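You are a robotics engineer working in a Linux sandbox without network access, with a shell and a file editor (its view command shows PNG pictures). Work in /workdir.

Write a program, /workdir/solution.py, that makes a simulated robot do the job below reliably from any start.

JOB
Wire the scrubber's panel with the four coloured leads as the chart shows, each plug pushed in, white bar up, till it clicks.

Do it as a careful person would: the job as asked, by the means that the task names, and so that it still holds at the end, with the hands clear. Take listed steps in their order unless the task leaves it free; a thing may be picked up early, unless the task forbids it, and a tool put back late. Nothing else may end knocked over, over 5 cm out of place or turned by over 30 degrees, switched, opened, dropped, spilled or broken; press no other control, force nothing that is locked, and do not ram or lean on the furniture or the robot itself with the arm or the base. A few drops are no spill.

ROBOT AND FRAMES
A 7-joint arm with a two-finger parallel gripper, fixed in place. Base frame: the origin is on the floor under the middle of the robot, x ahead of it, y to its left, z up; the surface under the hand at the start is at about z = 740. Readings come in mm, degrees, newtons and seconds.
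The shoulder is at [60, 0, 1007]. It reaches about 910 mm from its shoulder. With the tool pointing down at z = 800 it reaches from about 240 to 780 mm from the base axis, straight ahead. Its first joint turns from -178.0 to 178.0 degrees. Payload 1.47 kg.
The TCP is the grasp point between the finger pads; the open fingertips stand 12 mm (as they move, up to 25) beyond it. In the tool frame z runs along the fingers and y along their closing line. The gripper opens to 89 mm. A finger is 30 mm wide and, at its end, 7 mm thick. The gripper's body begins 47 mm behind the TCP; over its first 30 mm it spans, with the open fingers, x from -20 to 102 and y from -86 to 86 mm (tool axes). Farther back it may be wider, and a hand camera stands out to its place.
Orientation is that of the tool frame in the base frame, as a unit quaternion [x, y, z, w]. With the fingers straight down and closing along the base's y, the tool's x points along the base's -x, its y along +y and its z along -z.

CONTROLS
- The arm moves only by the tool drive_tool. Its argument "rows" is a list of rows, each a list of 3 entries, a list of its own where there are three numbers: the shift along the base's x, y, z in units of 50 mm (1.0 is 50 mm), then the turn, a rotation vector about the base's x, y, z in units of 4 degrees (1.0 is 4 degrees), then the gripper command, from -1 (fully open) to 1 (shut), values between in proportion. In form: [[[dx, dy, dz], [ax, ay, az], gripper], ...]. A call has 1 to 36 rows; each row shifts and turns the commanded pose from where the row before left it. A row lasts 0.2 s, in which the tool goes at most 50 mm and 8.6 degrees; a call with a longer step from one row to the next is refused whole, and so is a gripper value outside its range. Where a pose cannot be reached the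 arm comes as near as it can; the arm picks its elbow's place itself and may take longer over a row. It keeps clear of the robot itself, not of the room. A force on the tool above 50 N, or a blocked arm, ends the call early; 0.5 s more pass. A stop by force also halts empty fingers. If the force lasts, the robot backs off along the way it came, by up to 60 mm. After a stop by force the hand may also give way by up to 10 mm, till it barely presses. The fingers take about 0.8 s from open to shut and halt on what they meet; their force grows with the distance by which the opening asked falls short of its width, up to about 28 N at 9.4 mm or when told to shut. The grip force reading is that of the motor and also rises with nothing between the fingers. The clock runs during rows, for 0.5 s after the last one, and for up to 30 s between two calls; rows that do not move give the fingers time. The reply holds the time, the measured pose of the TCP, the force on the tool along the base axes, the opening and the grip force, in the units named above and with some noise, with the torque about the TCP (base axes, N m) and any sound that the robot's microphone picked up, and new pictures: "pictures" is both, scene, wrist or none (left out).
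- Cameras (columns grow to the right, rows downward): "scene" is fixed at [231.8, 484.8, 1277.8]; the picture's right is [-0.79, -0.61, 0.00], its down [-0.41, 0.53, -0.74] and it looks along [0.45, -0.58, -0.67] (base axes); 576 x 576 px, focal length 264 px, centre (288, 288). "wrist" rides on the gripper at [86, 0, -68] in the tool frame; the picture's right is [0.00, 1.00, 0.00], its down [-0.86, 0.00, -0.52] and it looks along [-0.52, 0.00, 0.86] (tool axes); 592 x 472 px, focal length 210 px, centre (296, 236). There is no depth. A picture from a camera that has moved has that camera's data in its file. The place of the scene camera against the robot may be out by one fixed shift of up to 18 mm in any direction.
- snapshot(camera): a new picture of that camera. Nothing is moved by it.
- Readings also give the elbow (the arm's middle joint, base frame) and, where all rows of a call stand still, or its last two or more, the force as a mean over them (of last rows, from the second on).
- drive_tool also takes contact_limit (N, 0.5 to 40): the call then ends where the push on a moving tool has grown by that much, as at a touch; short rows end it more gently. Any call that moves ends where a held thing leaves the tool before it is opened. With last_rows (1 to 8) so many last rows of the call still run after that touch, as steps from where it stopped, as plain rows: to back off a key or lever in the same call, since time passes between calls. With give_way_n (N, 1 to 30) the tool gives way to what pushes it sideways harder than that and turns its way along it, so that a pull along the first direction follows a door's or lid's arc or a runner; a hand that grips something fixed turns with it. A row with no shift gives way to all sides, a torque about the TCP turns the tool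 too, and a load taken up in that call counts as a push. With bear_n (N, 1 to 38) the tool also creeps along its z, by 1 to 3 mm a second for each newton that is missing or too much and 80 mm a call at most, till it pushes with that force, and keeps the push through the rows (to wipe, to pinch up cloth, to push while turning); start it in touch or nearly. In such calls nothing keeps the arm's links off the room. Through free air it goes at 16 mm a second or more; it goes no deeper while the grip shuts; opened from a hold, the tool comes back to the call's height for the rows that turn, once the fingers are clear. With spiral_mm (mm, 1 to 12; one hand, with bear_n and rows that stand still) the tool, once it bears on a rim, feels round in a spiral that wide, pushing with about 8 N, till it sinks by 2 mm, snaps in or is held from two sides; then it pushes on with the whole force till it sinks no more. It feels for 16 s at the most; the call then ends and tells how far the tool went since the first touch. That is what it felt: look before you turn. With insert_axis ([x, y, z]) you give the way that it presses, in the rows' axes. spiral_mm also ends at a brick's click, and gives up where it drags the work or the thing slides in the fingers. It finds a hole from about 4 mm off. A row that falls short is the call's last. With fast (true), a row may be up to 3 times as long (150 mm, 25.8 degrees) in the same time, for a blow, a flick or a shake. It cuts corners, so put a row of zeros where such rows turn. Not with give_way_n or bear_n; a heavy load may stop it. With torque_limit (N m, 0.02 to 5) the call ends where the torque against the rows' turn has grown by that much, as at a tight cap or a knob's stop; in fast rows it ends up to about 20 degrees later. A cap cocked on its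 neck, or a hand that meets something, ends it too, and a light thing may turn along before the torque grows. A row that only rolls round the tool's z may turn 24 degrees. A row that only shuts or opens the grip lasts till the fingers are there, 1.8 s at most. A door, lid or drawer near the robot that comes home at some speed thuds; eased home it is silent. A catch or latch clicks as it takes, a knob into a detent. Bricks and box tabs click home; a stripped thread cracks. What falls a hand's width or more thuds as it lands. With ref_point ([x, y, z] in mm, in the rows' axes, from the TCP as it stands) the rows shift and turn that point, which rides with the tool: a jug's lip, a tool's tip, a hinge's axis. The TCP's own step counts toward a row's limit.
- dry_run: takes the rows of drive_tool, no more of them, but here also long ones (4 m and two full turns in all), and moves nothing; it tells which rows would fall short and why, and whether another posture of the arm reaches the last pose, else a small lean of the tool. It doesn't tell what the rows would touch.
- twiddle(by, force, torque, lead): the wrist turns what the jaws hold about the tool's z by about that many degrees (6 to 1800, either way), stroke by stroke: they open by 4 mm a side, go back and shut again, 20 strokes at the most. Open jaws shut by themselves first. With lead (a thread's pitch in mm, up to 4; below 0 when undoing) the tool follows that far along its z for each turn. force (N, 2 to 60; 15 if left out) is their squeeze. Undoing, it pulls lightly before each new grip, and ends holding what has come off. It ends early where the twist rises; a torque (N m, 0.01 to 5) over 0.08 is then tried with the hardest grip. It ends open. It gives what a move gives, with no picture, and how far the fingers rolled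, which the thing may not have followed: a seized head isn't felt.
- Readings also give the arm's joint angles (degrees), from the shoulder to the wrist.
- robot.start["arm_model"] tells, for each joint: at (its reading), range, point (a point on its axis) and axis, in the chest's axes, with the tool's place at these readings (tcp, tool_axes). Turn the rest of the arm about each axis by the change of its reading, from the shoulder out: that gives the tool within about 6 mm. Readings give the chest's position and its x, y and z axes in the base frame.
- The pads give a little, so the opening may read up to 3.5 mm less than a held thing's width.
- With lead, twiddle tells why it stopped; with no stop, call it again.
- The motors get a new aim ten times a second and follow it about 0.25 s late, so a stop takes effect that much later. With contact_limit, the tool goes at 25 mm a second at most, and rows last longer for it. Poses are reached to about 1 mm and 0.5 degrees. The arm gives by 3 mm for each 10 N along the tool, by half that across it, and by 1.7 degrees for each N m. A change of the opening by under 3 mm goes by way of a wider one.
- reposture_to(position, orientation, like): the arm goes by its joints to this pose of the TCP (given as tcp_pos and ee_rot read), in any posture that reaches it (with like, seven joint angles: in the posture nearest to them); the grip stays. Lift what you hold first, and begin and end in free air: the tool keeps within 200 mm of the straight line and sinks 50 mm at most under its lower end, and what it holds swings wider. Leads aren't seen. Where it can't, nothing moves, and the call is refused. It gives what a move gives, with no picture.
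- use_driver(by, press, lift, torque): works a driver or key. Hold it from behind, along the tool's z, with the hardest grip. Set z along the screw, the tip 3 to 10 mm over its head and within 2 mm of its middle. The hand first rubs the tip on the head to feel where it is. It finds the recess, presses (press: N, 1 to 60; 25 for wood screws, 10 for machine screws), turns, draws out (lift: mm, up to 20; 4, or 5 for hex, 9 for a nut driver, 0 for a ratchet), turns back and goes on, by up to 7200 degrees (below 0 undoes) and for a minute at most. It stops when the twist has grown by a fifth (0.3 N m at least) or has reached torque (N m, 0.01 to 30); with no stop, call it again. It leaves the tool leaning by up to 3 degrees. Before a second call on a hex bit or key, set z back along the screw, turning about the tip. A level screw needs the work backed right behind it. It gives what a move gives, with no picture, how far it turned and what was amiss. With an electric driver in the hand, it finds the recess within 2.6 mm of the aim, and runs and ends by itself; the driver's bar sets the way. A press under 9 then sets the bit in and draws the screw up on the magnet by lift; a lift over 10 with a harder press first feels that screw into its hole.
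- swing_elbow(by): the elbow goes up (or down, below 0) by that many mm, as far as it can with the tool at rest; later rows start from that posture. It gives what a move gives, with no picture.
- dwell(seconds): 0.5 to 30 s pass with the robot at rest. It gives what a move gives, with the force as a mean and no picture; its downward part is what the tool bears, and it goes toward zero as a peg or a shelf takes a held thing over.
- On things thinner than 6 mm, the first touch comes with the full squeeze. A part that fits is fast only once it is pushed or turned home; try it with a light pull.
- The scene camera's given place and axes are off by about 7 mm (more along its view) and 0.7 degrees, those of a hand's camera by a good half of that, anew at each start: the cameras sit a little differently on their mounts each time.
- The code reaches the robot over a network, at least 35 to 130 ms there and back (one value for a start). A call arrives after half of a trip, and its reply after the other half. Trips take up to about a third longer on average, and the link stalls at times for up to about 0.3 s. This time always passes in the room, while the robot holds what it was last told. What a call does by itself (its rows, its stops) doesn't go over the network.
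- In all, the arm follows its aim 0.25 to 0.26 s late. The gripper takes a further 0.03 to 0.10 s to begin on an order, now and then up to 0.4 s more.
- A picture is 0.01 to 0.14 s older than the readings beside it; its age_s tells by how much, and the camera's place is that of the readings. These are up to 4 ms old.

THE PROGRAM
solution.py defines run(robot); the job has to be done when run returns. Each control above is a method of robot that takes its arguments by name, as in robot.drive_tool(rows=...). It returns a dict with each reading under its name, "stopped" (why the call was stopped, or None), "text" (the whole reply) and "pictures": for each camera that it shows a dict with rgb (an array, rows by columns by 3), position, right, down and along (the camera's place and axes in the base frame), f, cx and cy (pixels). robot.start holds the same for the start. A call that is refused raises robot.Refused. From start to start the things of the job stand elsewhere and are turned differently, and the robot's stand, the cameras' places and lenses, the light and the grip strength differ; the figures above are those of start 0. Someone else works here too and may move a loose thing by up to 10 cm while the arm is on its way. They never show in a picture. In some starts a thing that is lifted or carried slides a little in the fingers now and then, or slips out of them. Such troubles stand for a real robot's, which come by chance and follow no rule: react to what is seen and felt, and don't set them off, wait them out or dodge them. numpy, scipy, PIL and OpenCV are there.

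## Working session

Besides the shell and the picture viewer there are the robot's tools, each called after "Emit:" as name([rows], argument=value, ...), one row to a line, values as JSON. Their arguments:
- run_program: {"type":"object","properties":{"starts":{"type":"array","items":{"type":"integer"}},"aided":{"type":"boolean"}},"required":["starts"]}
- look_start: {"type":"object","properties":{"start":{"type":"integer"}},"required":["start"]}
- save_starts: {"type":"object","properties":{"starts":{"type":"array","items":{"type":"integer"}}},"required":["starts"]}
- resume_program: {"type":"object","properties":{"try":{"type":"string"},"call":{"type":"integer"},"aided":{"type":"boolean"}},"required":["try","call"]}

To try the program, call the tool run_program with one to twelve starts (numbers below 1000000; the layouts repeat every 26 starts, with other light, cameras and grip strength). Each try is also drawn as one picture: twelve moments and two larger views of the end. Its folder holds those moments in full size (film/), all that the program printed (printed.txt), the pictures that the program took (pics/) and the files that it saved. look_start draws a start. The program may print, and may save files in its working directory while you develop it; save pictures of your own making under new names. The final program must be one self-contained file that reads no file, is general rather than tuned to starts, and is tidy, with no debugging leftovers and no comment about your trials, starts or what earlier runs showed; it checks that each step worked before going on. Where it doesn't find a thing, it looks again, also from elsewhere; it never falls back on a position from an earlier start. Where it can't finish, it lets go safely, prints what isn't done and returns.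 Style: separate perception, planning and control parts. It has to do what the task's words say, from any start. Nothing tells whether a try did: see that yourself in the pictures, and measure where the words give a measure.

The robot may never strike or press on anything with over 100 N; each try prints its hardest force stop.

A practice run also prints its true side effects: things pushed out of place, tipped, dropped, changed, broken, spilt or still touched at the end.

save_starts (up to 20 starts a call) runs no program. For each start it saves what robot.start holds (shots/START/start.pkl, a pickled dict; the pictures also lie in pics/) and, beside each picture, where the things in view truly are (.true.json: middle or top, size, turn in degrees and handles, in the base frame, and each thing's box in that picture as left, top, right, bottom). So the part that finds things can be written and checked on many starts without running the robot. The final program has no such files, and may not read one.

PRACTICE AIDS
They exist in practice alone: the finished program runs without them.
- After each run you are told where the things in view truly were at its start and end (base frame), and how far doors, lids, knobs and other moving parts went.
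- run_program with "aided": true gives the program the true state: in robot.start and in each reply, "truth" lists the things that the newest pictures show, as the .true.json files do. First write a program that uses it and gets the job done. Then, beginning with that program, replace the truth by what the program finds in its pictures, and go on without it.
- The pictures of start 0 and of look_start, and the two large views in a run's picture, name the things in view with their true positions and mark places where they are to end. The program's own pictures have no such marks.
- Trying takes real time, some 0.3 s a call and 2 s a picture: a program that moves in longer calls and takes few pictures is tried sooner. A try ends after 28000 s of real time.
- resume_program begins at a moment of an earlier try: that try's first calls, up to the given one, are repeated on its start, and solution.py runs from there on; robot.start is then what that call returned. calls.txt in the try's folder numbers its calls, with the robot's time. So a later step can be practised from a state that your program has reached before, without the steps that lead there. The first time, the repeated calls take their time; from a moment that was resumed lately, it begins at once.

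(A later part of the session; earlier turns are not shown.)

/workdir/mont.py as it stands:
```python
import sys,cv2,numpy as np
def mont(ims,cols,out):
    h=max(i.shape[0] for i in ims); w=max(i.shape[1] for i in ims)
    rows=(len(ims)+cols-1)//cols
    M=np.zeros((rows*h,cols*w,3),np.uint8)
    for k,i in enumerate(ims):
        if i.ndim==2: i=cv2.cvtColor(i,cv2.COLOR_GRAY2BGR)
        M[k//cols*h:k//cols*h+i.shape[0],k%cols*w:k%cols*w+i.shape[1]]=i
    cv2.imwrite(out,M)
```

```bash
cd /workdir && cat src/e_control.py src/z_dev.py
```

```text
# ======================================================================================
# Control
# ======================================================================================

class Setback(Exception):
    """A step did not work out; the job goes on from a fresh look."""


class Arm:
    """Moves the hand between poses given in the panel's frame, and takes pictures."""

    def __init__(self, robot):
        self.robot, self.reply = robot, robot.start
        self.frame, self.mount = np.eye(4), np.eye(4)
        self.table_colour = None
        self.grip = -1.0
        self.snaps = self.pops = 0

    @property
    def hand(self):
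        tool = np.eye(4)
        tool[:3, :3] = Rotation.from_quat(self.reply["ee_rot"]).as_matrix()
        tool[:3, 3] = self.reply["tcp_pos"]
        return inverse(self.frame) @ tool @ TOOL_IN_HAND

    @property
    def gap(self):
        return self.reply["finger_gap"]

    @property
    def side(self):
        return 1 if self.reply["joint angles"][6] > 0 else -1

    @property
    def contorted(self):
        """Whether the first joint is near its stop or the wrist has flipped over."""
        joints = self.reply["joint angles"]
        return abs(joints[0]) > 125 or joints[5] < 0

    def _call(self, control, **arguments):
        try:
            return control(**arguments)
        except self.robot.Refused as refusal:
            raise Setback(f"a call was refused: {refusal}") from refusal

    def _act(self, control, **arguments):
        self.reply = self._call(control, **arguments)
        heard = str(self.reply.get("heard", ""))
        self.snaps += heard.count("snap")
        self.pops += heard.count("pop")
        log_reply(self.reply)

    def _rows(self, waypoints, stride, turn):
        rows, here = [], self.frame @ self.hand
        for waypoint in waypoints:
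            there = self.frame @ waypoint
            shift = there[:3, 3] - here[:3, 3]
            spin = Rotation.from_matrix(there[:3, :3] @ here[:3, :3].T).as_rotvec(degrees=True)
            count = int(np.ceil(max(np.linalg.norm(shift) / stride, np.linalg.norm(spin) / turn) - 1e-3))
            if count:
                rows += [[(shift / count / 50).tolist(), (spin / count / 4).tolist(), self.grip]] * count
                here = there
        return rows

    def _still(self, count):
        return [[[0, 0, 0], [0, 0, 0], self.grip]] * count

    def _drive(self, rows, **options):
        """Runs rows; returns whether they ran to their end."""
        for first in range(0, len(rows), 36):
            self._act(self.robot.drive_tool, rows=rows[first:first + 36], **options)
            if self.reply["stopped"]:
                return False
        return True

    def can_follow(self, *waypoints):
        rows = self._rows(waypoints, 4000, 60) + self._still(1)
        return "short" not in self._call(self.robot.dry_run, rows=rows)["text"]

    def move(self, *waypoints, stride=36.0, **guard):
        """Goes along a way on which nothing should resist."""
        if not self._drive(self._rows(waypoints, stride, 7.0) + self._still(1), **guard):
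            raise Setback(f"the arm was stopped: {self.reply['stopped']}")
        if distance(self.hand, waypoints[-1]) > 12:
            raise Setback("the arm fell short")

    def settle(self, target, tolerance, tries=4):
        """Goes to a pose nearby and takes out what is left of the error."""
        for _ in range(tries):
            error = inverse(target) @ self.hand
            turn = np.degrees(Rotation.from_matrix(error[:3, :3]).magnitude())
            if np.abs(error[:3, 3]).max() < tolerance and turn < 1.5 * tolerance:
                return
            self.move(target, stride=6.0)

    def feel(self, *waypoints, force, stride):
        """Goes slowly along a way until something resists with this force."""
        self._drive(self._rows(waypoints, stride, 2.0) + self._still(1), contact_limit=force)

    def search_and_push(self, force):
        """Feels for an opening with what is held, and pushes it in along the panel's x."""
        self._drive(self._still(4), bear_n=force, spiral_mm=5, insert_axis=self.frame[:3, 0].tolist())

    def open(self, gap, wait=True):
        self.grip = float(np.clip(1 - 2 * gap / FULL_GAP, -1, 1))
        if wait:
            self._drive(self._still(2))

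    def wind_wrist(self, side, bearing):
        """Goes to the plain posture at this bearing (base frame), high up, with the wrist on this side."""
        place = pose([SHOULDER[0], 0, TABLE_Z + 260], bearing) @ pose([380, 0, 0])
        self._drive(self._rows([inverse(self.frame) @ place @ pose(yaw=35 * self.side)], 36.0, 7.0))
        tool = place @ pose(yaw=35 * side) @ TOOL_IN_HAND
        self._act(self.robot.reposture_to, position=tool[:3, 3].tolist(),
                  orientation=Rotation.from_matrix(tool[:3, :3]).as_quat().tolist(),
                  like=[bearing, -5, 0, 115, 0, 70, 145 * side])

    def view_of(self, picture):
        view = View(picture, self.gap)
        view.camera = inverse(self.frame) @ view.reported @ self.mount
        if self.table_colour is not None:
            view.sort_colours(self.table_colour)
        return view

    def look(self):
        self._drive(self._still(1), pictures="wrist")
        log_view(self)
        return self.view_of(self.reply["pictures"]["wrist"])


class Job:
    """Finds the panel, reads the chart, and then looks, plans and acts until all plugs are in."""

    MOST_STEPS = 60
    LIGHT = 4.0         # N: a touch
    GUARD = 7.0         # N: less than it takes to pull a plug out
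    PUSH = 20.0         # N: enough to push a plug home
    # The least and the most that the shut fingers' opening may read, for each kind of step.
    GAPS = {"insert": (20, 22.8), "lay": (15, 28), "drag": (0.5, 32)}

    def __init__(self, robot):
        self.robot, self.arm = robot, Arm(robot)
        self.wiring = None
        self.views = []
        self.table = Table({}, [], {})
        self.home = set()       # the sockets whose plugs were felt to be home since a lead last moved
        self.tried = []

    @property
    def reach(self):
        return Reach(self.arm.frame, self.arm.side)

    @property
    def planner(self):
        return Planner(self.reach, self.table, self.wiring, self.tried)

    def travel(self, hand, side, *onward):
        """Goes over the panel's height to a pose from which the arm can go on to the others."""
        arm = self.arm

        def route():
            return [self.reach.overhead(arm.hand, arm.side), self.reach.overhead(hand, side), hand]

        if side != arm.side or arm.contorted or not arm.can_follow(*route(), *onward):
            log("   wind wrist", side, "was", arm.side, joints(arm))
            arm.move(route()[0])
            arm.wind_wrist(side, self.reach.bearing(hand[:3, 3]) + heading(arm.frame))
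            if not arm.can_follow(*route(), *onward):
                raise Setback("out of reach")
        arm.move(*route())

    # ---- Looking ----

    def look_from(self, viewpoints):
        """Pictures from those of the camera's places (x, y, z, yaw, pitch) that the arm gets to."""
        views = []
        self.arm.open(FULL_GAP, wait=False)
        for *camera, yaw, pitch in viewpoints:
            hand = self.reach.viewpoint(np.array(camera, float), yaw, pitch)
            try:
                if hand is not None:
                    self.travel(hand, self.arm.side)
                    views.append(self.arm.look())
            except Setback as setback:
                print("No picture from there:", setback)
        return views

    def find_panel(self):
        """Seeks the panel from where the hand is and, failing that, from all around."""
        arm = self.arm
        first = arm.look()
        arm.wind_wrist(arm.side, 0)
        if self.measure_panel(first):
            return
        for bearing in (0, 40, -40, 80, -80):
            arm.wind_wrist(arm.side, bearing)
            arm.move(inverse(arm.frame) @ pose([SHOULDER[0], 0, TABLE_Z + 320], bearing) @ pose([380, 0, 0], 0, 12))
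            if self.measure_panel(arm.look()):
                return
        raise Setback("the panel was not found")

    def measure_panel(self, view):
        """If the view shows the panel, looks at it closely and takes it for the frame of all poses."""
        arm, side = self.arm, self.arm.side
        rough, score = search_panel(view)
        log("panel rough", rough[:3, 3], heading(rough), score)
        if score < 0.35:
            return False
        arm.frame = rough
        views = self.look_from([(-190, 0, 250, 0, 12)])
        rough, score = search_panel(views[0]) if views else (rough, 0)
        log("panel rough", rough[:3, 3], heading(rough), score)
        if score < 0.45:
            return False
        arm.frame = rough
        views += self.look_from([(-130, 150 * side, 215, -10 * side, 0), (-170, -170 * side, 210, 45 * side, 10),
                                 (-200, 0, 170, 10 * side, 35)])
        fit = calibrate(views, rough)
        log_fit(fit)
        if fit.agreement < 0.7 or len(views) < 3:
            return False
        arm.frame, arm.mount = fit.panel, fit.mount
        for view in views:
            view.camera = fit.camera(view)
        arm.table_colour = table_colour(views)
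        return True

    def find_wiring(self):
        for viewpoint in ((-70, 0, 320, 0, 42), (-130, 80, 300, 0, 48), (-130, -80, 300, 0, 48),
                          (-40, 0, 300, 0, 55), (-100, 0, 360, 0, 35)):
            for view in self.look_from([viewpoint]):
                self.wiring = read_chart(view)
                log("wiring", self.wiring)
            if self.wiring:
                return
        raise Setback("the chart could not be read")

    def survey(self, effort):
        """Looks along the panel where work is left; with more effort, more widely and from elsewhere."""
        places = [plug.place for plug in self.table.loose]
        ys = [y for _, y, _ in places] + [y for socket, y in enumerate(SOCKET_Y) if socket not in self.table.seated]
        if effort or not self.views:
            ys = [-340 - 50 * min(effort, 3), 340 + 50 * min(effort, 3)]
        low, high = (min(ys) - 40, max(ys) + 40) if ys and not self.arm.pops else (min(ys + [-290]), max(ys + [290]))
        count = max(3, int(np.ceil((high - low) / 170)) + 1)
        ys = (low + high) / 2 + np.linspace(-0.5, 0.5, count) * max(high - low, 220)
        if abs(self.arm.hand[1, 3] - ys[0]) > abs(self.arm.hand[1, 3] - ys[-1]):
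            ys = ys[::-1]
        xs, z = ((-220, -120), 240) if effort < 2 else (((-90, -180), 200), ((-200, -300), 260))[effort % 2]
        viewpoints = []
        for index, y in enumerate(ys):
            nearest = min((place[0] for place in places if abs(place[1] - y) < 200), default=0)
            viewpoints.append((min(xs[(index + effort) % 2], nearest + 10), y, z, 0, 0))
        self.arm.pops = 0
        views = self.look_from(viewpoints)
        if len(views) < 2:
            raise Setback("the table could not be looked over")
        self.views = views
        seated = {socket: plug for socket, plug in {**self.table.seated, **find_seated(views, self.wiring)}.items() if plug}
        loose = []
        for colour in COLOURS:
            count = sum(wanted == colour and socket not in seated for socket, wanted in enumerate(self.wiring))
            loose += find_plugs(views, colour, count, seated, self.table.loose) if count else []
        self.table = Table(map_leads(views), loose, seated)
        self.home &= set(seated)
        log_table(self)

    # ---- Handling ----

    def aim(self, step):
        """Takes a close look at the plug; returns the step's grasp, set right by what that shows."""
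        grasp, old = step.grasp, step.grasp.plug
        others = [plug.pose for plug in self.table.loose if plug is not old and plug.colour == old.colour]
        patch = Patch(self.arm.look().without(bulk_of(others)), old.colour, old.place)
        alone, cost = refine_plug([patch], old.pose, [15, 15, 0, 0, 0, 30])
        match = 1 - cost / patch.blank_cost()
        log("   close", describe(Plug(old.colour, alone, match)))
        least, farthest = (0.2, 9) if step.kind == "drag" else (0.45, 5)
        if match < least or distance(alone, old.pose) > farthest:
            raise Setback("the plug is no longer where it was")
        new = fit_plug([patch] + patches_of(self.views, old.colour, old.place, others=others)[:2], old.colour, alone).pose
        change = pose(new[:3, 3] * [1, 1, 0], heading(new)) @ inverse(pose(old.place * [1, 1, 0], heading(old.pose)))
        return replace(grasp, plug=replace(old, pose=new), hand=change @ grasp.hand)

    def come_down(self, step):
        """Brings the open fingers down to the step's grasp; returns that, set right by sight."""
        arm, grasp = self.arm, step.grasp
        arm.open(grasp.gap, wait=False)
        rise = [0, 0, 43 if grasp.hand[2, 3] < 50 else 20]
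        self.travel(shifted(backed_off(grasp.hand), rise), step.side, grasp.hand, *step.path, *step.further)
        if grasp.part != "cable" and step.kind != "press":
            grasp = self.aim(step)
        arm.settle(shifted(backed_off(grasp.hand), rise), 1.0, tries=2)
        arm.feel(backed_off(grasp.hand), grasp.hand, force=self.GUARD, stride=5)
        log("   down", (arm.hand[:3, 3] - grasp.hand[:3, 3]).round(1))
        if distance(arm.hand, grasp.hand) > 5:
            raise Setback("something is under the fingers")
        if not arm.reply["stopped"]:
            arm.settle(grasp.hand, 1.2, tries=1)
        return grasp

    def take_hold(self, step):
        """Comes down on the step's grasp and shuts the fingers; returns the grasp as it came out."""
        arm, grasp = self.arm, self.come_down(step)
        arm.open(0)
        grasp = replace(grasp, hand=arm.hand)
        log("   gap", arm.gap, arm.reply["grip_force"], "held", grasp.held[:3, 3].round(1), joints(arm))
        thinnest, thickest = self.GAPS[step.kind]
        if not thinnest <= arm.gap <= thickest:
            raise Setback(f"the fingers did not close squarely on the plug's {grasp.part} alone")
        return grasp

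    def carry(self, grasp, path):
        """Follows a path with what is held. If a cable snags, takes the plug back."""
        arm = self.arm
        try:
            arm.move(*path, stride=20, contact_limit=self.GUARD)
        except Setback:
            if arm.gap > 1:
                far = np.linalg.norm((arm.hand - grasp.hand)[:2, 3]) > 30 and (arm.hand - grasp.hand)[2, 3] > 15
                back = grasp.carrying(arm.hand @ grasp.held, grasp.hand @ grasp.held)[1:-1] if far else []
                arm.move(*back, shifted(grasp.hand, [0, 0, 6]), stride=20, contact_limit=1.3 * self.GUARD)
                arm.feel(shifted(grasp.hand, [0, 0, 1.5]), force=self.LIGHT, stride=5)
            raise

    def set_down(self, grasp, path):
        self.carry(grasp, path[:-1])
        self.arm.feel(path[-1], force=self.LIGHT, stride=5)

    def push_in(self, grasp, socket):
        """Lines the plug up with its socket by sight and pushes it in till it clicks, in a few tries."""
        arm, held = self.arm, grasp.held
        around = Surroundings(self.table, grasp.plug)
        for _ in range(3):
            held = measure_held(arm.look(), grasp.plug.colour, arm.hand, held)
            if held is None:
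                raise Setback("the plug is no longer in the fingers")
            entered = shifted(socket_pose(socket), [-4, 0, 0]) @ inverse(held)
            if around.collides(entered, 22.0) or self.reach.slack(entered, arm.side) < -3:
                raise Setback("the plug has slid too far in the fingers")
            start = shifted(before_socket(socket), [4, 0, 0]) @ inverse(held)
            arm.settle(start, 0.8, tries=2)
            log("   at", ((arm.hand @ held)[:3, 3] - socket_pose(socket)[:3, 3]).round(1), "held", held[:3, 3].round(1))
            snaps = arm.snaps
            arm.feel(shifted(arm.hand, [23, 0, 0]), force=self.LIGHT, stride=1.5)
            touched = (arm.hand @ held)[0, 3]
            log("   touched", ((arm.hand @ held)[:3, 3] - socket_pose(socket)[:3, 3]).round(1))
            arm.search_and_push(self.PUSH)
            log("   pushed", ((arm.hand @ held)[:3, 3] - socket_pose(socket)[:3, 3]).round(1), "snap", arm.snaps - snaps, joints(arm))
            if arm.snaps > snaps:
                return
            arm.move(shifted(arm.hand, [start[0, 3] - 4 - arm.hand[0, 3], 0, 0]), stride=5)
            held = held_by_touch(held, entered, -PLUG_TIP - touched)
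        raise Setback("the plug would not go in")

    def insert(self, step):
        """Carries a plug to its socket and pushes it in; if that fails, lays it down near by."""
        arm, grasp = self.arm, self.take_hold(step)
        self.carry(grasp, grasp.carrying(grasp.hand @ grasp.held, before_socket(step.socket)))
        try:
            self.push_in(grasp, step.socket)
        except Setback:
            if arm.gap > 10:
                self.set_down(grasp, self.planner.putting_down(replace(grasp, plug=step.grasp.plug), arm.hand @ grasp.held))
                self.note_moved(step.grasp.plug, arm.hand @ grasp.held)
            raise
        self.table.loose.remove(step.grasp.plug)
        self.table.seated[step.socket] = replace(grasp.plug, pose=socket_pose(step.socket))

    def rearrange(self, step):
        grasp = self.take_hold(step)
        self.set_down(grasp, step.path)
        self.note_moved(step.grasp.plug, self.arm.hand @ grasp.held)

    def note_moved(self, plug, place):
        self.table.loose[self.table.loose.index(plug)] = replace(plug, pose=place)

    def press(self, step):
        """Pushes a plug that is in its socket with the fingertips, and feels whether it is home."""
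        arm = self.arm
        self.come_down(step)
        arm.feel(shifted(step.path[-1], [7, 0, 0]), force=0.8 * self.PUSH, stride=0.8)
        short, resisted = (step.path[-1] - arm.hand)[0, 3], arm.reply["stopped"]
        log("   pressed short by %.1f" % short, joints(arm))
        arm.move(shifted(arm.hand, [-4, 0, 0]), stride=4)
        if not resisted or short > 3:
            raise Setback("the plug is not home")
        self.home.add(step.socket)

    def let_go(self):
        """Opens the fingers a little and takes the hand up."""
        arm = self.arm
        if arm.grip > 0.99:
            arm.open(arm.gap + 9)
        clear = shifted(arm.hand, 22 * arm.hand[:3, 2] - [2, 0, 0])
        arm.move(clear, shifted(clear, [-8, 0, max(0, SAFE_Z - 50 - clear[2, 3])]), stride=20)

    def attempt(self, step):
        """Does a step and leaves the hand empty and up, whatever happens."""
        log_step(step, self.arm)
        self.tried.append(step)
        if step.kind != "press":
            self.home.clear()
        try:
            {"insert": self.insert, "press": self.press}.get(step.kind, self.rearrange)(step)
            if step.socket is not None:
                self.tried.pop()
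        except Setback as setback:
            print(f"Setback with a {step.grasp.plug.colour} plug: {setback}")
        finally:
            self.let_go()

    def work(self, effort):
        """Does what the last look calls for; returns whether there was anything to be done.

        Plugs that stand out are pressed home at once, and all of them once more at the end.
        """
        seated = self.table.seated
        missing = len(SOCKET_Y) - len(seated) - len(self.table.loose)
        due = [socket for socket in sorted(set(seated) - self.home, reverse=bool(self.arm.hand[1, 3] < 0))
               if len(seated) == len(SOCKET_Y) or seated[socket].place[0] < -PLUG_FRONT - 3.5]
        steps = [step for step in map(self.planner.pressing, due) if step]
        if not steps and (effort or not missing):
            steps = [step for step in [self.planner.next_step()] if step]
        for step in steps:
            self.attempt(step)
        return bool(steps)

    def wire(self):
        effort = 0
        for _ in range(self.MOST_STEPS):
            try:
                self.survey(effort)
                if len(self.home) == len(SOCKET_Y):
                    return
                lost = len(self.table.seated) + len(self.table.loose) < len(SOCKET_Y)
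                effort = int(lost) if self.work(effort) else effort + 1
            except Setback as setback:
                print("Setback:", setback)
                effort += 1
            if effort > 5:
                return

    def run(self):
        try:
            self.find_panel()
            self.find_wiring()
            self.wire()
        except Setback as setback:
            print("Cannot go on:", setback)
        for socket, name in enumerate(SOCKET_NAMES):
            if socket not in self.table.seated:
                print(f"Not done: there is no plug in socket {name}.")
            elif socket not in self.home:
                print(f"Not done: the plug in socket {name} was not felt to be home.")
        if len(self.home) == len(SOCKET_Y):
            print("All eight plugs are home.")


def run(robot):
    Job(robot).run()


# DEV
import pickle as _pickle
_views = []


_print = print


def _file(*items):
    with open("log.txt", "a") as f:
        _print(*items, file=f)


def print(*items):
    _file(*items)
    _print(*items)


def describe(plug):
    return "%s %s yaw %.1f pitch %.1f roll %.1f match %.2f" % (
        plug.colour, plug.place.round(1), heading(plug.pose), plug.pitch, plug.roll, plug.match)


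def log(*items):
    _file(*items)


_n = [0]


def log_reply(reply):
    if reply.get("heard") or reply["stopped"]:
        _file("      t", reply["time_s"], "LIMIT" if "out of reach" in reply["text"] else "", "heard", reply.get("heard"), "stop", str(reply["stopped"])[:90], reply["contact_force"])


def log_view(arm):
    _views.append((arm.reply["pictures"]["wrist"]["position"], arm.gap, arm.reply["time_s"]))


def log_fit(fit):
    _file("panel", fit.panel[:3, 3].round(2), round(heading(fit.panel), 2), "mount", fit.mount[:3, 3].round(2),
          Rotation.from_matrix(fit.mount[:3, :3]).as_rotvec(degrees=True).round(2), "agreement", round(fit.agreement, 2))


_surveys = []


def log_table(job):
    n = len(_views)
    _file("SURVEY", len(_surveys), "views", n - len(job.views), "to", n - 1, "t", job.arm.reply["time_s"], "seated", sorted(job.table.seated), "home", sorted(job.home))
    for plug in job.table.loose:
        _file("   plug", describe(plug))
    _surveys.append(dict(first=n - len(job.views), last=n - 1, side=job.arm.side, failures=[(f.kind, f.grasp.part, f.grasp.plug.pose.copy(), f.grasp.hand.copy()) for f in job.tried],
                         loose=[(p.colour, p.pose.copy(), p.match) for p in job.table.loose],
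                         seated={s: (p.colour, p.pose.copy(), p.match) for s, p in job.table.seated.items()}))
    _pickle.dump(dict(views=_views, surveys=_surveys, frame=job.arm.frame, mount=job.arm.mount, tc=job.arm.table_colour, wiring=job.wiring), open("dev.pkl", "wb"))


def log_step(step, arm):
    g = step.grasp
    _file("STEP", step.kind, g.plug.colour, g.part, "->", step.socket, "side", step.side, "gap", g.gap, "cost %.1f/%.1f" % (g.cost, step.cost),
          "hand", g.hand[:3, 3].round(), Rotation.from_matrix(g.hand[:3, :3]).as_euler("ZYX", degrees=True).round(),
          "to", step.path and step.path[-1][:3, 3].round(), "t", arm.reply["time_s"])


def joints(arm):
    return np.round(arm.reply["joint angles"]).astype(int).tolist()
```

```bash
cd /workdir && ls runs | tail -30; cat rs.sh off.py sub.py exp.sh vs.py ortho.py; cat runs/016_start22/log.txt | cut -c1-200 | tail -150
```

```text
009_start4
010_start21
011_start21
012_start24
013_start24
014_start1
014_start10
014_start11
014_start12
014_start14
014_start2
014_start3
014_start5
014_start6
014_start7
014_start8
014_start9
015_start24
016_start15
016_start16
016_start17
016_start18
016_start19
016_start20
016_start22
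016_start23
016_start25
016_start29
016_start33
016_start40
# rs.sh NNN : summary of a batch
cd /workdir; for d in runs/$1_start*; do f=$d/log.txt; [ -f $f ] || f=$d/printed.txt; echo "== $d  steps $(grep -c ^STEP $f) t $(tail -1 $d/calls.txt | cut -d' ' -f2) winds $(grep -c 'wind wrist' $f)"; grep -E "^(Setb|No pic|Cannot|Not done|Traceback|STEP (lay|drag|roll|press))|heard pop|LIMIT|pulled" $f | cut -c1-${2:-130}; done
# offline replay of a run's surveys:  off.py run [survey numbers]
import sys,pickle,glob,time,json,cv2,numpy as np
from main import *
import main; main._file=main._print; print=main._print
from tools import loadpic
def load(run):
    d=pickle.load(open(f'runs/{run}/dev.pkl','rb'))
    L=sorted(glob.glob(f'runs/{run}/pics/*_wrist.png'),key=lambda p:int(p.split('/')[-1].split('_')[0]))[1:]
    def view(i):
        v=View(loadpic(L[i]),d['views'][i][1]); v.camera=inverse(d['frame'])@v.reported@d['mount']; v.sort_colours(d['tc']); return v
    return d,view
def table(d,view,k,refind=True):
    s=d['surveys'][k]; S=[view(i) for i in range(s['first'],s['last']+1)]; W=d['wiring']
    seated={n:Plug(*p) for n,p in s['seated'].items()}
    loose=[Plug(*p) for p in s['loose']]
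    if refind:
        known=[Plug(*p) for p in d['surveys'][k-1]['loose']] if k else []
        loose=[]
        for col in COLOURS:
            n=sum(w==col and j not in seated for j,w in enumerate(W)); loose+=find_plugs(S,col,n,seated,known) if n else []
    return S,Table(map_leads(S),loose,seated)
if __name__=='__main__':
    d,view=load(sys.argv[1])
    for k in map(int,sys.argv[2:]):
        t=time.time(); S,T=table(d,view,k); t1=time.time()
        print('--- survey',k,'seated',sorted(T.seated))
        for p in d['surveys'][k]['loose']: print('  was',describe(Plug(*p)))
        for p in T.loose: print('  now',describe(p))
        st=Planner(Reach(d['frame'],d['surveys'][k]['side']),T,d['wiring'],[]).next_step()
        class A: reply={'time_s':0}
        if st: log_step(st,A)
        print('times %.1f %.1f'%(t1-t,time.time()-t1))
def sub(path, old, new):
    path='/workdir/src/'+{'a':'a_model','b':'b_perception','c':'c_plugs','d':'d_planning','e':'e_control','z':'z_dev'}[path]+'.py'
    s=open(path).read(); assert s.count(old)==1, (path, s.count(old), old); open(path,'w').write(s.replace(old,new))
# exp.sh run file : builds solution.py = main + calibration of run + experiment
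cd /workdir; sh build.sh; python3 - "$1" "$2" <<'P'
import sys,pickle,numpy as np
d=pickle.load(open(f'runs/{sys.argv[1]}/dev.pkl','rb'))
s=open('main.py').read()+f'''
def prepared(robot):
    job=Job(robot); a=job.arm
    a.frame=np.array({d['frame'].tolist()}); a.mount=np.array({d['mount'].tolist()}); a.table_colour=np.array({d['tc'].tolist()}); job.wiring={d['wiring']}
    a.grip=1.0 if robot.start['grip_force']>10 else 1-2*robot.start['finger_gap']/FULL_GAP
    return job,a
def show(a,tag,held=np.eye(4),ref=np.zeros(3)):
    h=a.hand@held
    print(tag,'t',a.reply['time_s'],(h[:3,3]-ref).round(1),Rotation.from_matrix(h[:3,:3]).as_euler('ZYX',degrees=True).round(1),'F',(a.frame[:3,:3].T@a.reply['contact_force']).round(1),'gap',a.gap,'J',np.round(a.reply['joint angles']).astype(int).tolist())
'''+open(sys.argv[2]).read()
open('solution.py','w').write(s)
P
import sys,cv2,glob
from mont import mont
# vs.py run cols [crop] view-indexes
run=sys.argv[1]; cols=int(sys.argv[2]); ids=sys.argv[3:]; crop=ids[0]=='c'; ids=ids[crop:]
L=sorted(glob.glob(f'runs/{run}/pics/*_wrist.png'),key=lambda p:int(p.split('/')[-1].split('_')[0]))[1:]
ims=[]
for i in ids:
    im=cv2.imread(L[int(i)])[::-1,::-1].copy()
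    if crop: im=cv2.resize(im[110:260,211:381],None,fx=3,fy=3,interpolation=cv2.INTER_CUBIC)
    cv2.putText(im,i+' '+L[int(i)].split('/')[-1][:3],(5,20),0,0.7,(0,255,255),2); ims.append(im)
mont(ims,cols,'v/a.png')
import sys
from off import *
from mont import mont
ims=[]
for run in sys.argv[1:]:
    d,view=load(run)
    xs=np.arange(300,-560,-2.0); ys=np.arange(820,-820,-2.0); g=plane_grid(xs,ys,0)
    acc=np.zeros(g.shape); w=np.zeros(g.shape[:2])
    for i in range(0,len(d['views']),max(1,len(d['views'])//50)):
        v=view(i); px=v.project(g); ok=v.sees(px)&(((g-v.camera[:3,3])@v.camera[:3,2])>10)
        k=ok*(200/np.linalg.norm(g-v.camera[:3,3],axis=2))**4*(v.camera[2,3]>150)
        acc+=k[...,None]*v.read(v.rgb,px); w+=k
    im=(acc/(w[...,None]+1e-12)).astype(np.uint8)[...,::-1].copy()
    for x in range(-500,300,100): cv2.line(im,(0,(300-x)//2),(820,(300-x)//2),(255,255,255),1); cv2.putText(im,str(x),(2,(300-x)//2),0,0.4,(0,255,255))
    for y in range(-800,801,200): cv2.line(im,((820-y)//2,0),((820-y)//2,430),(255,255,255),1); cv2.putText(im,str(y),((820-y)//2,12),0,0.4,(0,255,255))
    s=transform(inverse(d['frame']),SHOULDER); print(run,s.round())
    ims.append(im)
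mont(ims,2,'v/a.png')
      t 242.0  heard snap stop stopped in row 4: it sank and bears again, or is held from two sides; the commanded pose i [-0.4, 0.5, -0.2]
   pushed [-1.4  0.2  1.1] snap 1 [-2, 47, 55, 99, -44, 60, -156]
      socket 3 [-1.6  0.1  0.3] -0.7 match 0.89 2
      socket 4 [-1.   0.3  0.2] -1.4 match 0.91 2
      socket 5 [-1.3 -0.2  0.2] -1.2 match 0.91 2
SURVEY 3 views 28 to 32 t 262.2 seated [3, 4, 5] home []
   plug red [-109.1  110.     8.5] yaw 18.5 pitch 0.0 roll 0.0 match 0.86
   plug yellow [ -52.8 -195.5    7.8] yaw 6.8 pitch 0.0 roll 0.0 match 0.84
   plug yellow [ -41.3 -298.8    7.9] yaw 6.9 pitch 0.0 roll 0.0 match 0.82
   plug green [ -87.6 -146.8    7.8] yaw 4.1 pitch 0.0 roll 0.0 match 0.87
   plug blue [-93.3 221.1   8.5] yaw 51.8 pitch 0.0 roll 0.0 match 0.87
      option red 0 regret 2.5 cover 0.0 burden 0.0 0.0
      option yellow 2 regret 0.0 cover 0.0 burden 0.0 0.5
      option yellow 6 regret 8.9 cover 0.0 burden 0.0 0.5
      option green 7 regret 2.3 cover 0.0 burden 0.0 0.5
      option blue 1 regret 0.0 cover 0.0 burden 0.0 0.5
STEP insert blue body -> 1 side 1 gap 36.0 cost 0.0/0.5 hand [-97. 217.  26.] [52.  0.  0.] to [-38. 190.  59.] t 262.2
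   wind wrist 1 was -1 [29, 36, 65, 100, -35, 67, -122]
   close blue [-92.9 221.3   8.5] yaw 52.0 pitch 0.0 roll 0.0 match 0.88
   down [-0.5  1.5 -1.4]
   gap 21.9 22.5 held [  5.4   0.  -17.4] [66, 29, 2, 114, -2, 37, 153]
   in hand: off [ 3.4 -1.3 -1.7] pitch -0.4
   at [-16.3   1.3   1.7] held [  6.1  -1.3 -16.6]
      t 304.9  heard None stop stopped in row 7: the force on the tool changed by as much as was asked; the commanded pos [-0.6, -1.7, 0.0]
   touched [-11.7   0.   -0.4]
      t 307.9  heard snap stop stopped in row 4: it sank and bears again, or is held from two sides; the commanded pose i [-0.1, 0.4, -0.2]
   pushed [-1.7  0.1  1.2] snap 1 [99, 47, -47, 93, 39, 60, 175]
   wind wrist 1 was 1 [135, 40, -68, 96, 39, 71, 176]
   wind wrist 1 was 1 [129, 20, -90, 126, 24, 57, 160]
      socket 1 [-1.4 -0.1  0.2] 0.3 match 0.88 2
      socket 3 [-1.4  0.   0.2] -0.4 match 0.89 2
      socket 4 [-1.1  0.2  0.3] -1.4 match 0.9 2
      socket 5 [-1.6 -0.2  0.3] -1.4 match 0.91 2
SURVEY 4 views 35 to 39 t 339.9 seated [1, 3, 4, 5] home []
   plug red [-108.8  110.2    8.3] yaw 18.7 pitch 0.0 roll 0.0 match 0.85
   plug yellow [ -52.9 -195.6    8.2] yaw 7.0 pitch 0.0 roll 0.0 match 0.84
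   plug yellow [ -41.5 -298.8    8.3] yaw 6.9 pitch 0.0 roll 0.0 match 0.82
   plug green [ -87.7 -147.     8. ] yaw 4.1 pitch 0.0 roll 0.0 match 0.87
      option red 0 regret 0.0 cover 0.0 burden 0.0 0.5
      option yellow 2 regret 0.0 cover 0.0 burden 0.0 0.0
      option yellow 6 regret 8.9 cover 0.0 burden 0.0 0.0
      option green 7 regret 2.2 cover 0.0 burden 0.0 0.0
STEP insert yellow body -> 2 side 1 gap 36.0 cost 0.0/0.0 hand [ -58. -196.   26.] [7. 0. 0.] to [-38.  75.  59.] t 339.9
   close yellow [ -52.8 -195.5    8.2] yaw 6.9 pitch 0.0 roll 0.0 match 0.86
   down [-0.2 -2.2 -0.1]
   gap 22.2 22.1 held [  5.2   0.  -17.9] [15, 34, 9, 106, -8, 41, 157]
   in hand: off [ 2.8 -1.6 -2.6] pitch -3.6
   at [-16.4   0.2   0.9] held [  5.2  -1.5 -17.9]
      t 380.6  heard None stop stopped in row 6: the force on the tool changed by as much as was asked; the commanded pos [0.6, 0.0, 1.2]
   touched [-11.   -0.1   0.4]
      t 384.4  heard snap stop stopped in row 4: it sank and bears again, or is held from two sides; the commanded pose i [-0.8, 0.0, 0.7]
   pushed [-1.6 -0.2  1. ] snap 1 [76, 36, -28, 100, 21, 52, 173]
   wind wrist 1 was 1 [135, 40, -67, 97, 39, 70, 176]
   wind wrist 1 was 1 [130, 23, -92, 126, 27, 58, 158]
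      socket 1 [-1.7 -0.1  0.4] -0.5 match 0.88 2
      socket 2 [-1.5 -0.1  0.2] -1.6 match 0.88 2
      socket 3 [-1.6 -0.   0.1] -0.4 match 0.88 2
      socket 4 [-1.4  0.2  0.3] -1.5 match 0.89 2
      socket 5 [-1.7 -0.   0.3] -1.8 match 0.91 2
SURVEY 5 views 42 to 46 t 417.4 seated [1, 2, 3, 4, 5] home []
   plug red [-109.   110.2    8.6] yaw 18.8 pitch 0.0 roll 0.0 match 0.85
   plug yellow [ -77.6 -204.9    8.7] yaw -49.4 pitch 0.0 roll 0.0 match 0.81
   plug green [ -81.2 -149.8    7.9] yaw -14.8 pitch 0.0 roll 0.0 match 0.89
      option red 0 regret 0.0 cover 0.0 burden 0.0 0.5
      option yellow 6 regret 6.1 cover 0.0 burden 0.0 1.1
      option green 7 regret 0.0 cover 0.0 burden 0.0 3.8
STEP insert red body -> 0 side -1 gap 36.0 cost 0.0/0.5 hand [-114.  108.   26.] [19.  0.  0.] to [-38. 290.  59.] t 417.4
   wind wrist -1 was 1 [3, 21, 5, 99, -2, 60, 144]
   close red [-109.2  110.     8.6] yaw 18.9 pitch 0.0 roll 0.0 match 0.89
   down [1.7 0.1 0.6]
   gap 21.9 21.5 held [  5.6   0.  -17.9] [12, 30, 45, 124, -35, 39, -162]
   in hand: off [ 0.5 -1.3  0.4] pitch -3.7
   at [-17.3  -0.7  -0.8] held [  6.   -1.3 -17.4]
      t 469.7  heard None stop stopped in row 7: the force on the tool changed by as much as was asked; the commanded pos [-0.3, -0.1, -0.1]
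   touched [-11.6  -0.9  -1.3]
      t 474.8  heard snap stop stopped in row 4: it sank and bears again, or is held from two sides; the commanded pose i [-0.2, -0.2, -1.1]
   pushed [-1.7  0.2  1.1] snap 1 [44, 52, 40, 80, -33, 63, -136]
      socket 4 [-1.1  0.9  0.1] -0.8 match 0.92 1
      socket 5 [-1.2  0.6  0.1] -1.2 match 0.92 2
SURVEY 6 views 49 to 51 t 487.5 seated [0, 1, 2, 3, 4, 5] home []
   plug yellow [ -78.1 -201.1    8.7] yaw -55.3 pitch 0.0 roll 0.0 match 0.83
   plug green [ -80.7 -149.7    7.5] yaw -14.9 pitch 0.0 roll 0.0 match 0.90
      option yellow 6 regret 5.7 cover 0.0 burden 0.0 0.6
      option green 7 regret 0.0 cover 0.0 burden 0.0 10.5
STEP insert yellow body -> 6 side -1 gap 36.0 cost 0.1/6.3 hand [ -81. -197.   26.] [-55.   0.   0.] to [ -38. -190.   58.] t 487.5
   close yellow [ -78.1 -201.4    8.7] yaw -53.2 pitch 0.0 roll 0.0 match 0.80
   down [-1.7 -0.9  1.7]
   gap 21.9 22.0 held [  5.8   0.  -17.7] [-21, 43, 49, 109, -43, 48, -121]
   in hand: off [-0.1 -1.  -1. ] pitch -8.6
   at [-16.3   0.5   0.9] held [  5.2  -1.  -18.3]
      t 515.8  heard None stop stopped in row 8: the force on the tool changed by as much as was asked; the commanded pos [-0.9, -0.6, -0.4]
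   touched [-10.4  -1.    0.6]
      t 520.9  heard snap stop stopped in row 4: it sank and bears again, or is held from two sides; the commanded pose i [-0.7, -0.7, -0.8]
   pushed [-0.3  0.3 -0.6] snap 1 [-21, 51, 57, 99, -51, 53, -170]
      socket 4 [-1.   0.7  0.1] -0.8 match 0.92 2
      socket 5 [-1.1  0.5  0.1] -1.4 match 0.93 2
      socket 6 [-1.4  0.2 -0. ] 0.3 match 0.86 2
SURVEY 7 views 54 to 56 t 531.9 seated [0, 1, 2, 3, 4, 5, 6] home []
   plug green [ -80.1 -150.7    8.2] yaw -12.9 pitch 0.0 roll 0.0 match 0.89
      option green 7 regret 0.0 cover 20.4 burden 0.0 60.4
      remedy green 7 ('drag', 'cable', 21.1)
STEP drag green cable -> None side -1 gap 22.0 cost 5.0/22.6 hand [-177. -124.   25.] [-18.   0.   0.] to [-277.  -92.   26.] t 531.9
   down [-0.5 -1.   1.1]
   gap 4.2 21.8 held [100.5   0.  -18.5] [-40, 34, 65, 134, -51, 41, -144]
      socket 4 [-1.2  0.5  0.1] -0.7 match 0.91 2
      socket 5 [-1.   0.2 -0. ] -0.7 match 0.88 1
      socket 6 [-1.9  0.1  0.1] -0.6 match 0.85 2
SURVEY 8 views 57 to 59 t 566.7 seated [0, 1, 2, 3, 4, 5, 6] home []
      socket 0 [-1.5 -0.2  0.3] -1.5 match 0.9 2
      socket 1 [-0.9 -0.  -0. ] 2.0 match 0.9 1
      socket 2 [-1.5 -0.2  0.1] -1.2 match 0.88 2
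      socket 3 [-1.5  0.3  0.2] -0.2 match 0.91 2
      socket 4 [-1.4  0.1  0.5] -1.5 match 0.92 2
      socket 5 [-1.6  0.2  0.1] -1.6 match 0.92 2
      socket 6 [-1.3  0.2  0. ] -0.7 match 0.87 1
SURVEY 9 views 60 to 66 t 589.2 seated [0, 1, 2, 3, 4, 5, 6] home []
      socket 0 [-1.4 -0.1  0.2] -0.8 match 0.9 2
      socket 1 [-1.4 -0.2  0.3] 0.5 match 0.9 2
      socket 2 [-1.5 -0.3  0.3] -2.3 match 0.91 1
      socket 3 [-1.6  0.2  0.5] 0.2 match 0.9 2
      socket 4 [-1.2  0.2  0.4] -1.1 match 0.91 2
      socket 5 [-1.2  0.5 -0.1] -0.9 match 0.94 1
      socket 6 [-1.6  0.   0.5] -0.4 match 0.86 2
SURVEY 10 views 67 to 73 t 618.9 seated [0, 1, 2, 3, 4, 5, 6] home []
      socket 0 [-1.   0.1 -0. ] 0.1 match 0.86 1
      socket 1 [-0.9 -0.   0. ] -0.1 match 0.88 1
      socket 4 [-0.6  0.2 -0. ] -0.1 match 0.9 1
      socket 5 [-0.8 -0.  -0. ] -0.5 match 0.92 1
SURVEY 11 views 74 to 81 t 649.1 seated [0, 1, 2, 3, 4, 5, 6] home []
      socket 0 [-1.2 -0.1  0.6] -1.5 match 0.89 2
      socket 1 [-1.3 -0.2  0.1] 0.1 match 0.88 2
      socket 2 [-1.3  0.   0.1] -0.5 match 0.88 2
      socket 3 [-1.2  0.2  0. ] -0.1 match 0.9 2
      socket 4 [-1.3  0.1  0.7] -1.5 match 0.91 2
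      socket 5 [-1.7  0.1  0.7] -2.1 match 0.9 2
      socket 6 [-1.3  0.3  0.4] -0.1 match 0.87 2
SURVEY 12 views 82 to 89 t 677.6 seated [0, 1, 2, 3, 4, 5, 6] home []
      socket 0 [-1.6 -0.1  0. ] 0.6 match 0.87 1
      socket 1 [-1.6 -0.2  0. ] -0.1 match 0.89 1
      socket 4 [-1.7  0.4  0. ] 0.2 match 0.9 1
      socket 5 [-1.   0.1 -0. ] -0.9 match 0.89 1
SURVEY 13 views 90 to 97 t 708.4 seated [0, 1, 2, 3, 4, 5, 6] home []
Not done: the plug in socket PUMP was not felt to be home.
Not done: the plug in socket VALVE was not felt to be home.
Not done: the plug in socket 1 was not felt to be home.
Not done: the plug in socket 2 was not felt to be home.
Not done: the plug in socket 3 was not felt to be home.
Not done: the plug in socket 4 was not felt to be home.
Not done: the plug in socket FLOAT was not felt to be home.
Not done: there is no plug in socket HOURS.
```

```bash
cd /workdir && export OMP_NUM_THREADS=1 && python3 vs.py 016_start22 3 49 50 51 54 55 56 57 58 59 && grep -n "" runs/016_start22/calls.txt | sed -n '1,3p' && awk '$2>480 && $2<595' runs/016_start22/calls.txt | cut -c1-150
```

```text
1:1 0.8 s drive_tool
2:2 3.8 s drive_tool
3:3 5.0 s reposture_to
223 481.4 s drive_tool
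224 482.1 s drive_tool
225 482.3 s dry_run
226 484.1 s drive_tool
227 484.8 s drive_tool
228 484.9 s dry_run
229 486.7 s drive_tool
230 487.5 s drive_tool
231 492.0 s dry_run
232 494.4 s drive_tool
233 495.2 s drive_tool
234 497.1 s drive_tool
235 498.0 s drive_tool
236 501.6 s drive_tool
237 502.6 s drive_tool
238 504.0 s drive_tool
239 511.1 s drive_tool
240 512.0 s drive_tool
241 513.7 s drive_tool
242 515.8 s drive_tool
243 520.9 s drive_tool
244 522.1 s drive_tool
245 523.7 s drive_tool
246 523.8 s dry_run
247 525.7 s drive_tool
248 526.5 s drive_tool
249 526.6 s dry_run
250 528.4 s drive_tool
251 529.2 s drive_tool
252 529.4 s dry_run
253 531.1 s drive_tool
254 531.9 s drive_tool
255 539.9 s dry_run
256 542.4 s drive_tool
257 543.4 s drive_tool
258 544.4 s drive_tool
259 548.0 s drive_tool
260 549.3 s drive_tool
261 554.6 s drive_tool
262 555.5 s drive_tool
263 556.7 s drive_tool
264 558.5 s drive_tool
265 558.6 s dry_run
266 560.7 s drive_tool
267 561.5 s drive_tool
268 561.7 s dry_run
269 563.2 s drive_tool
270 564.0 s drive_tool
271 564.2 s dry_run
272 566.0 s drive_tool
273 566.7 s drive_tool
274 569.7 s dry_run
275 571.5 s drive_tool
276 572.3 s drive_tool
277 572.4 s dry_run
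278 574.4 s drive_tool
279 575.2 s drive_tool
280 575.3 s dry_run
281 577.3 s drive_tool
282 578.1 s drive_tool
283 578.2 s dry_run
284 580.0 s drive_tool
285 580.8 s drive_tool
286 580.9 s dry_run
287 582.9 s drive_tool
288 583.6 s drive_tool
289 583.8 s dry_run
290 585.5 s drive_tool
291 586.3 s drive_tool
292 586.5 s dry_run
293 588.4 s drive_tool
294 589.2 s drive_tool
```

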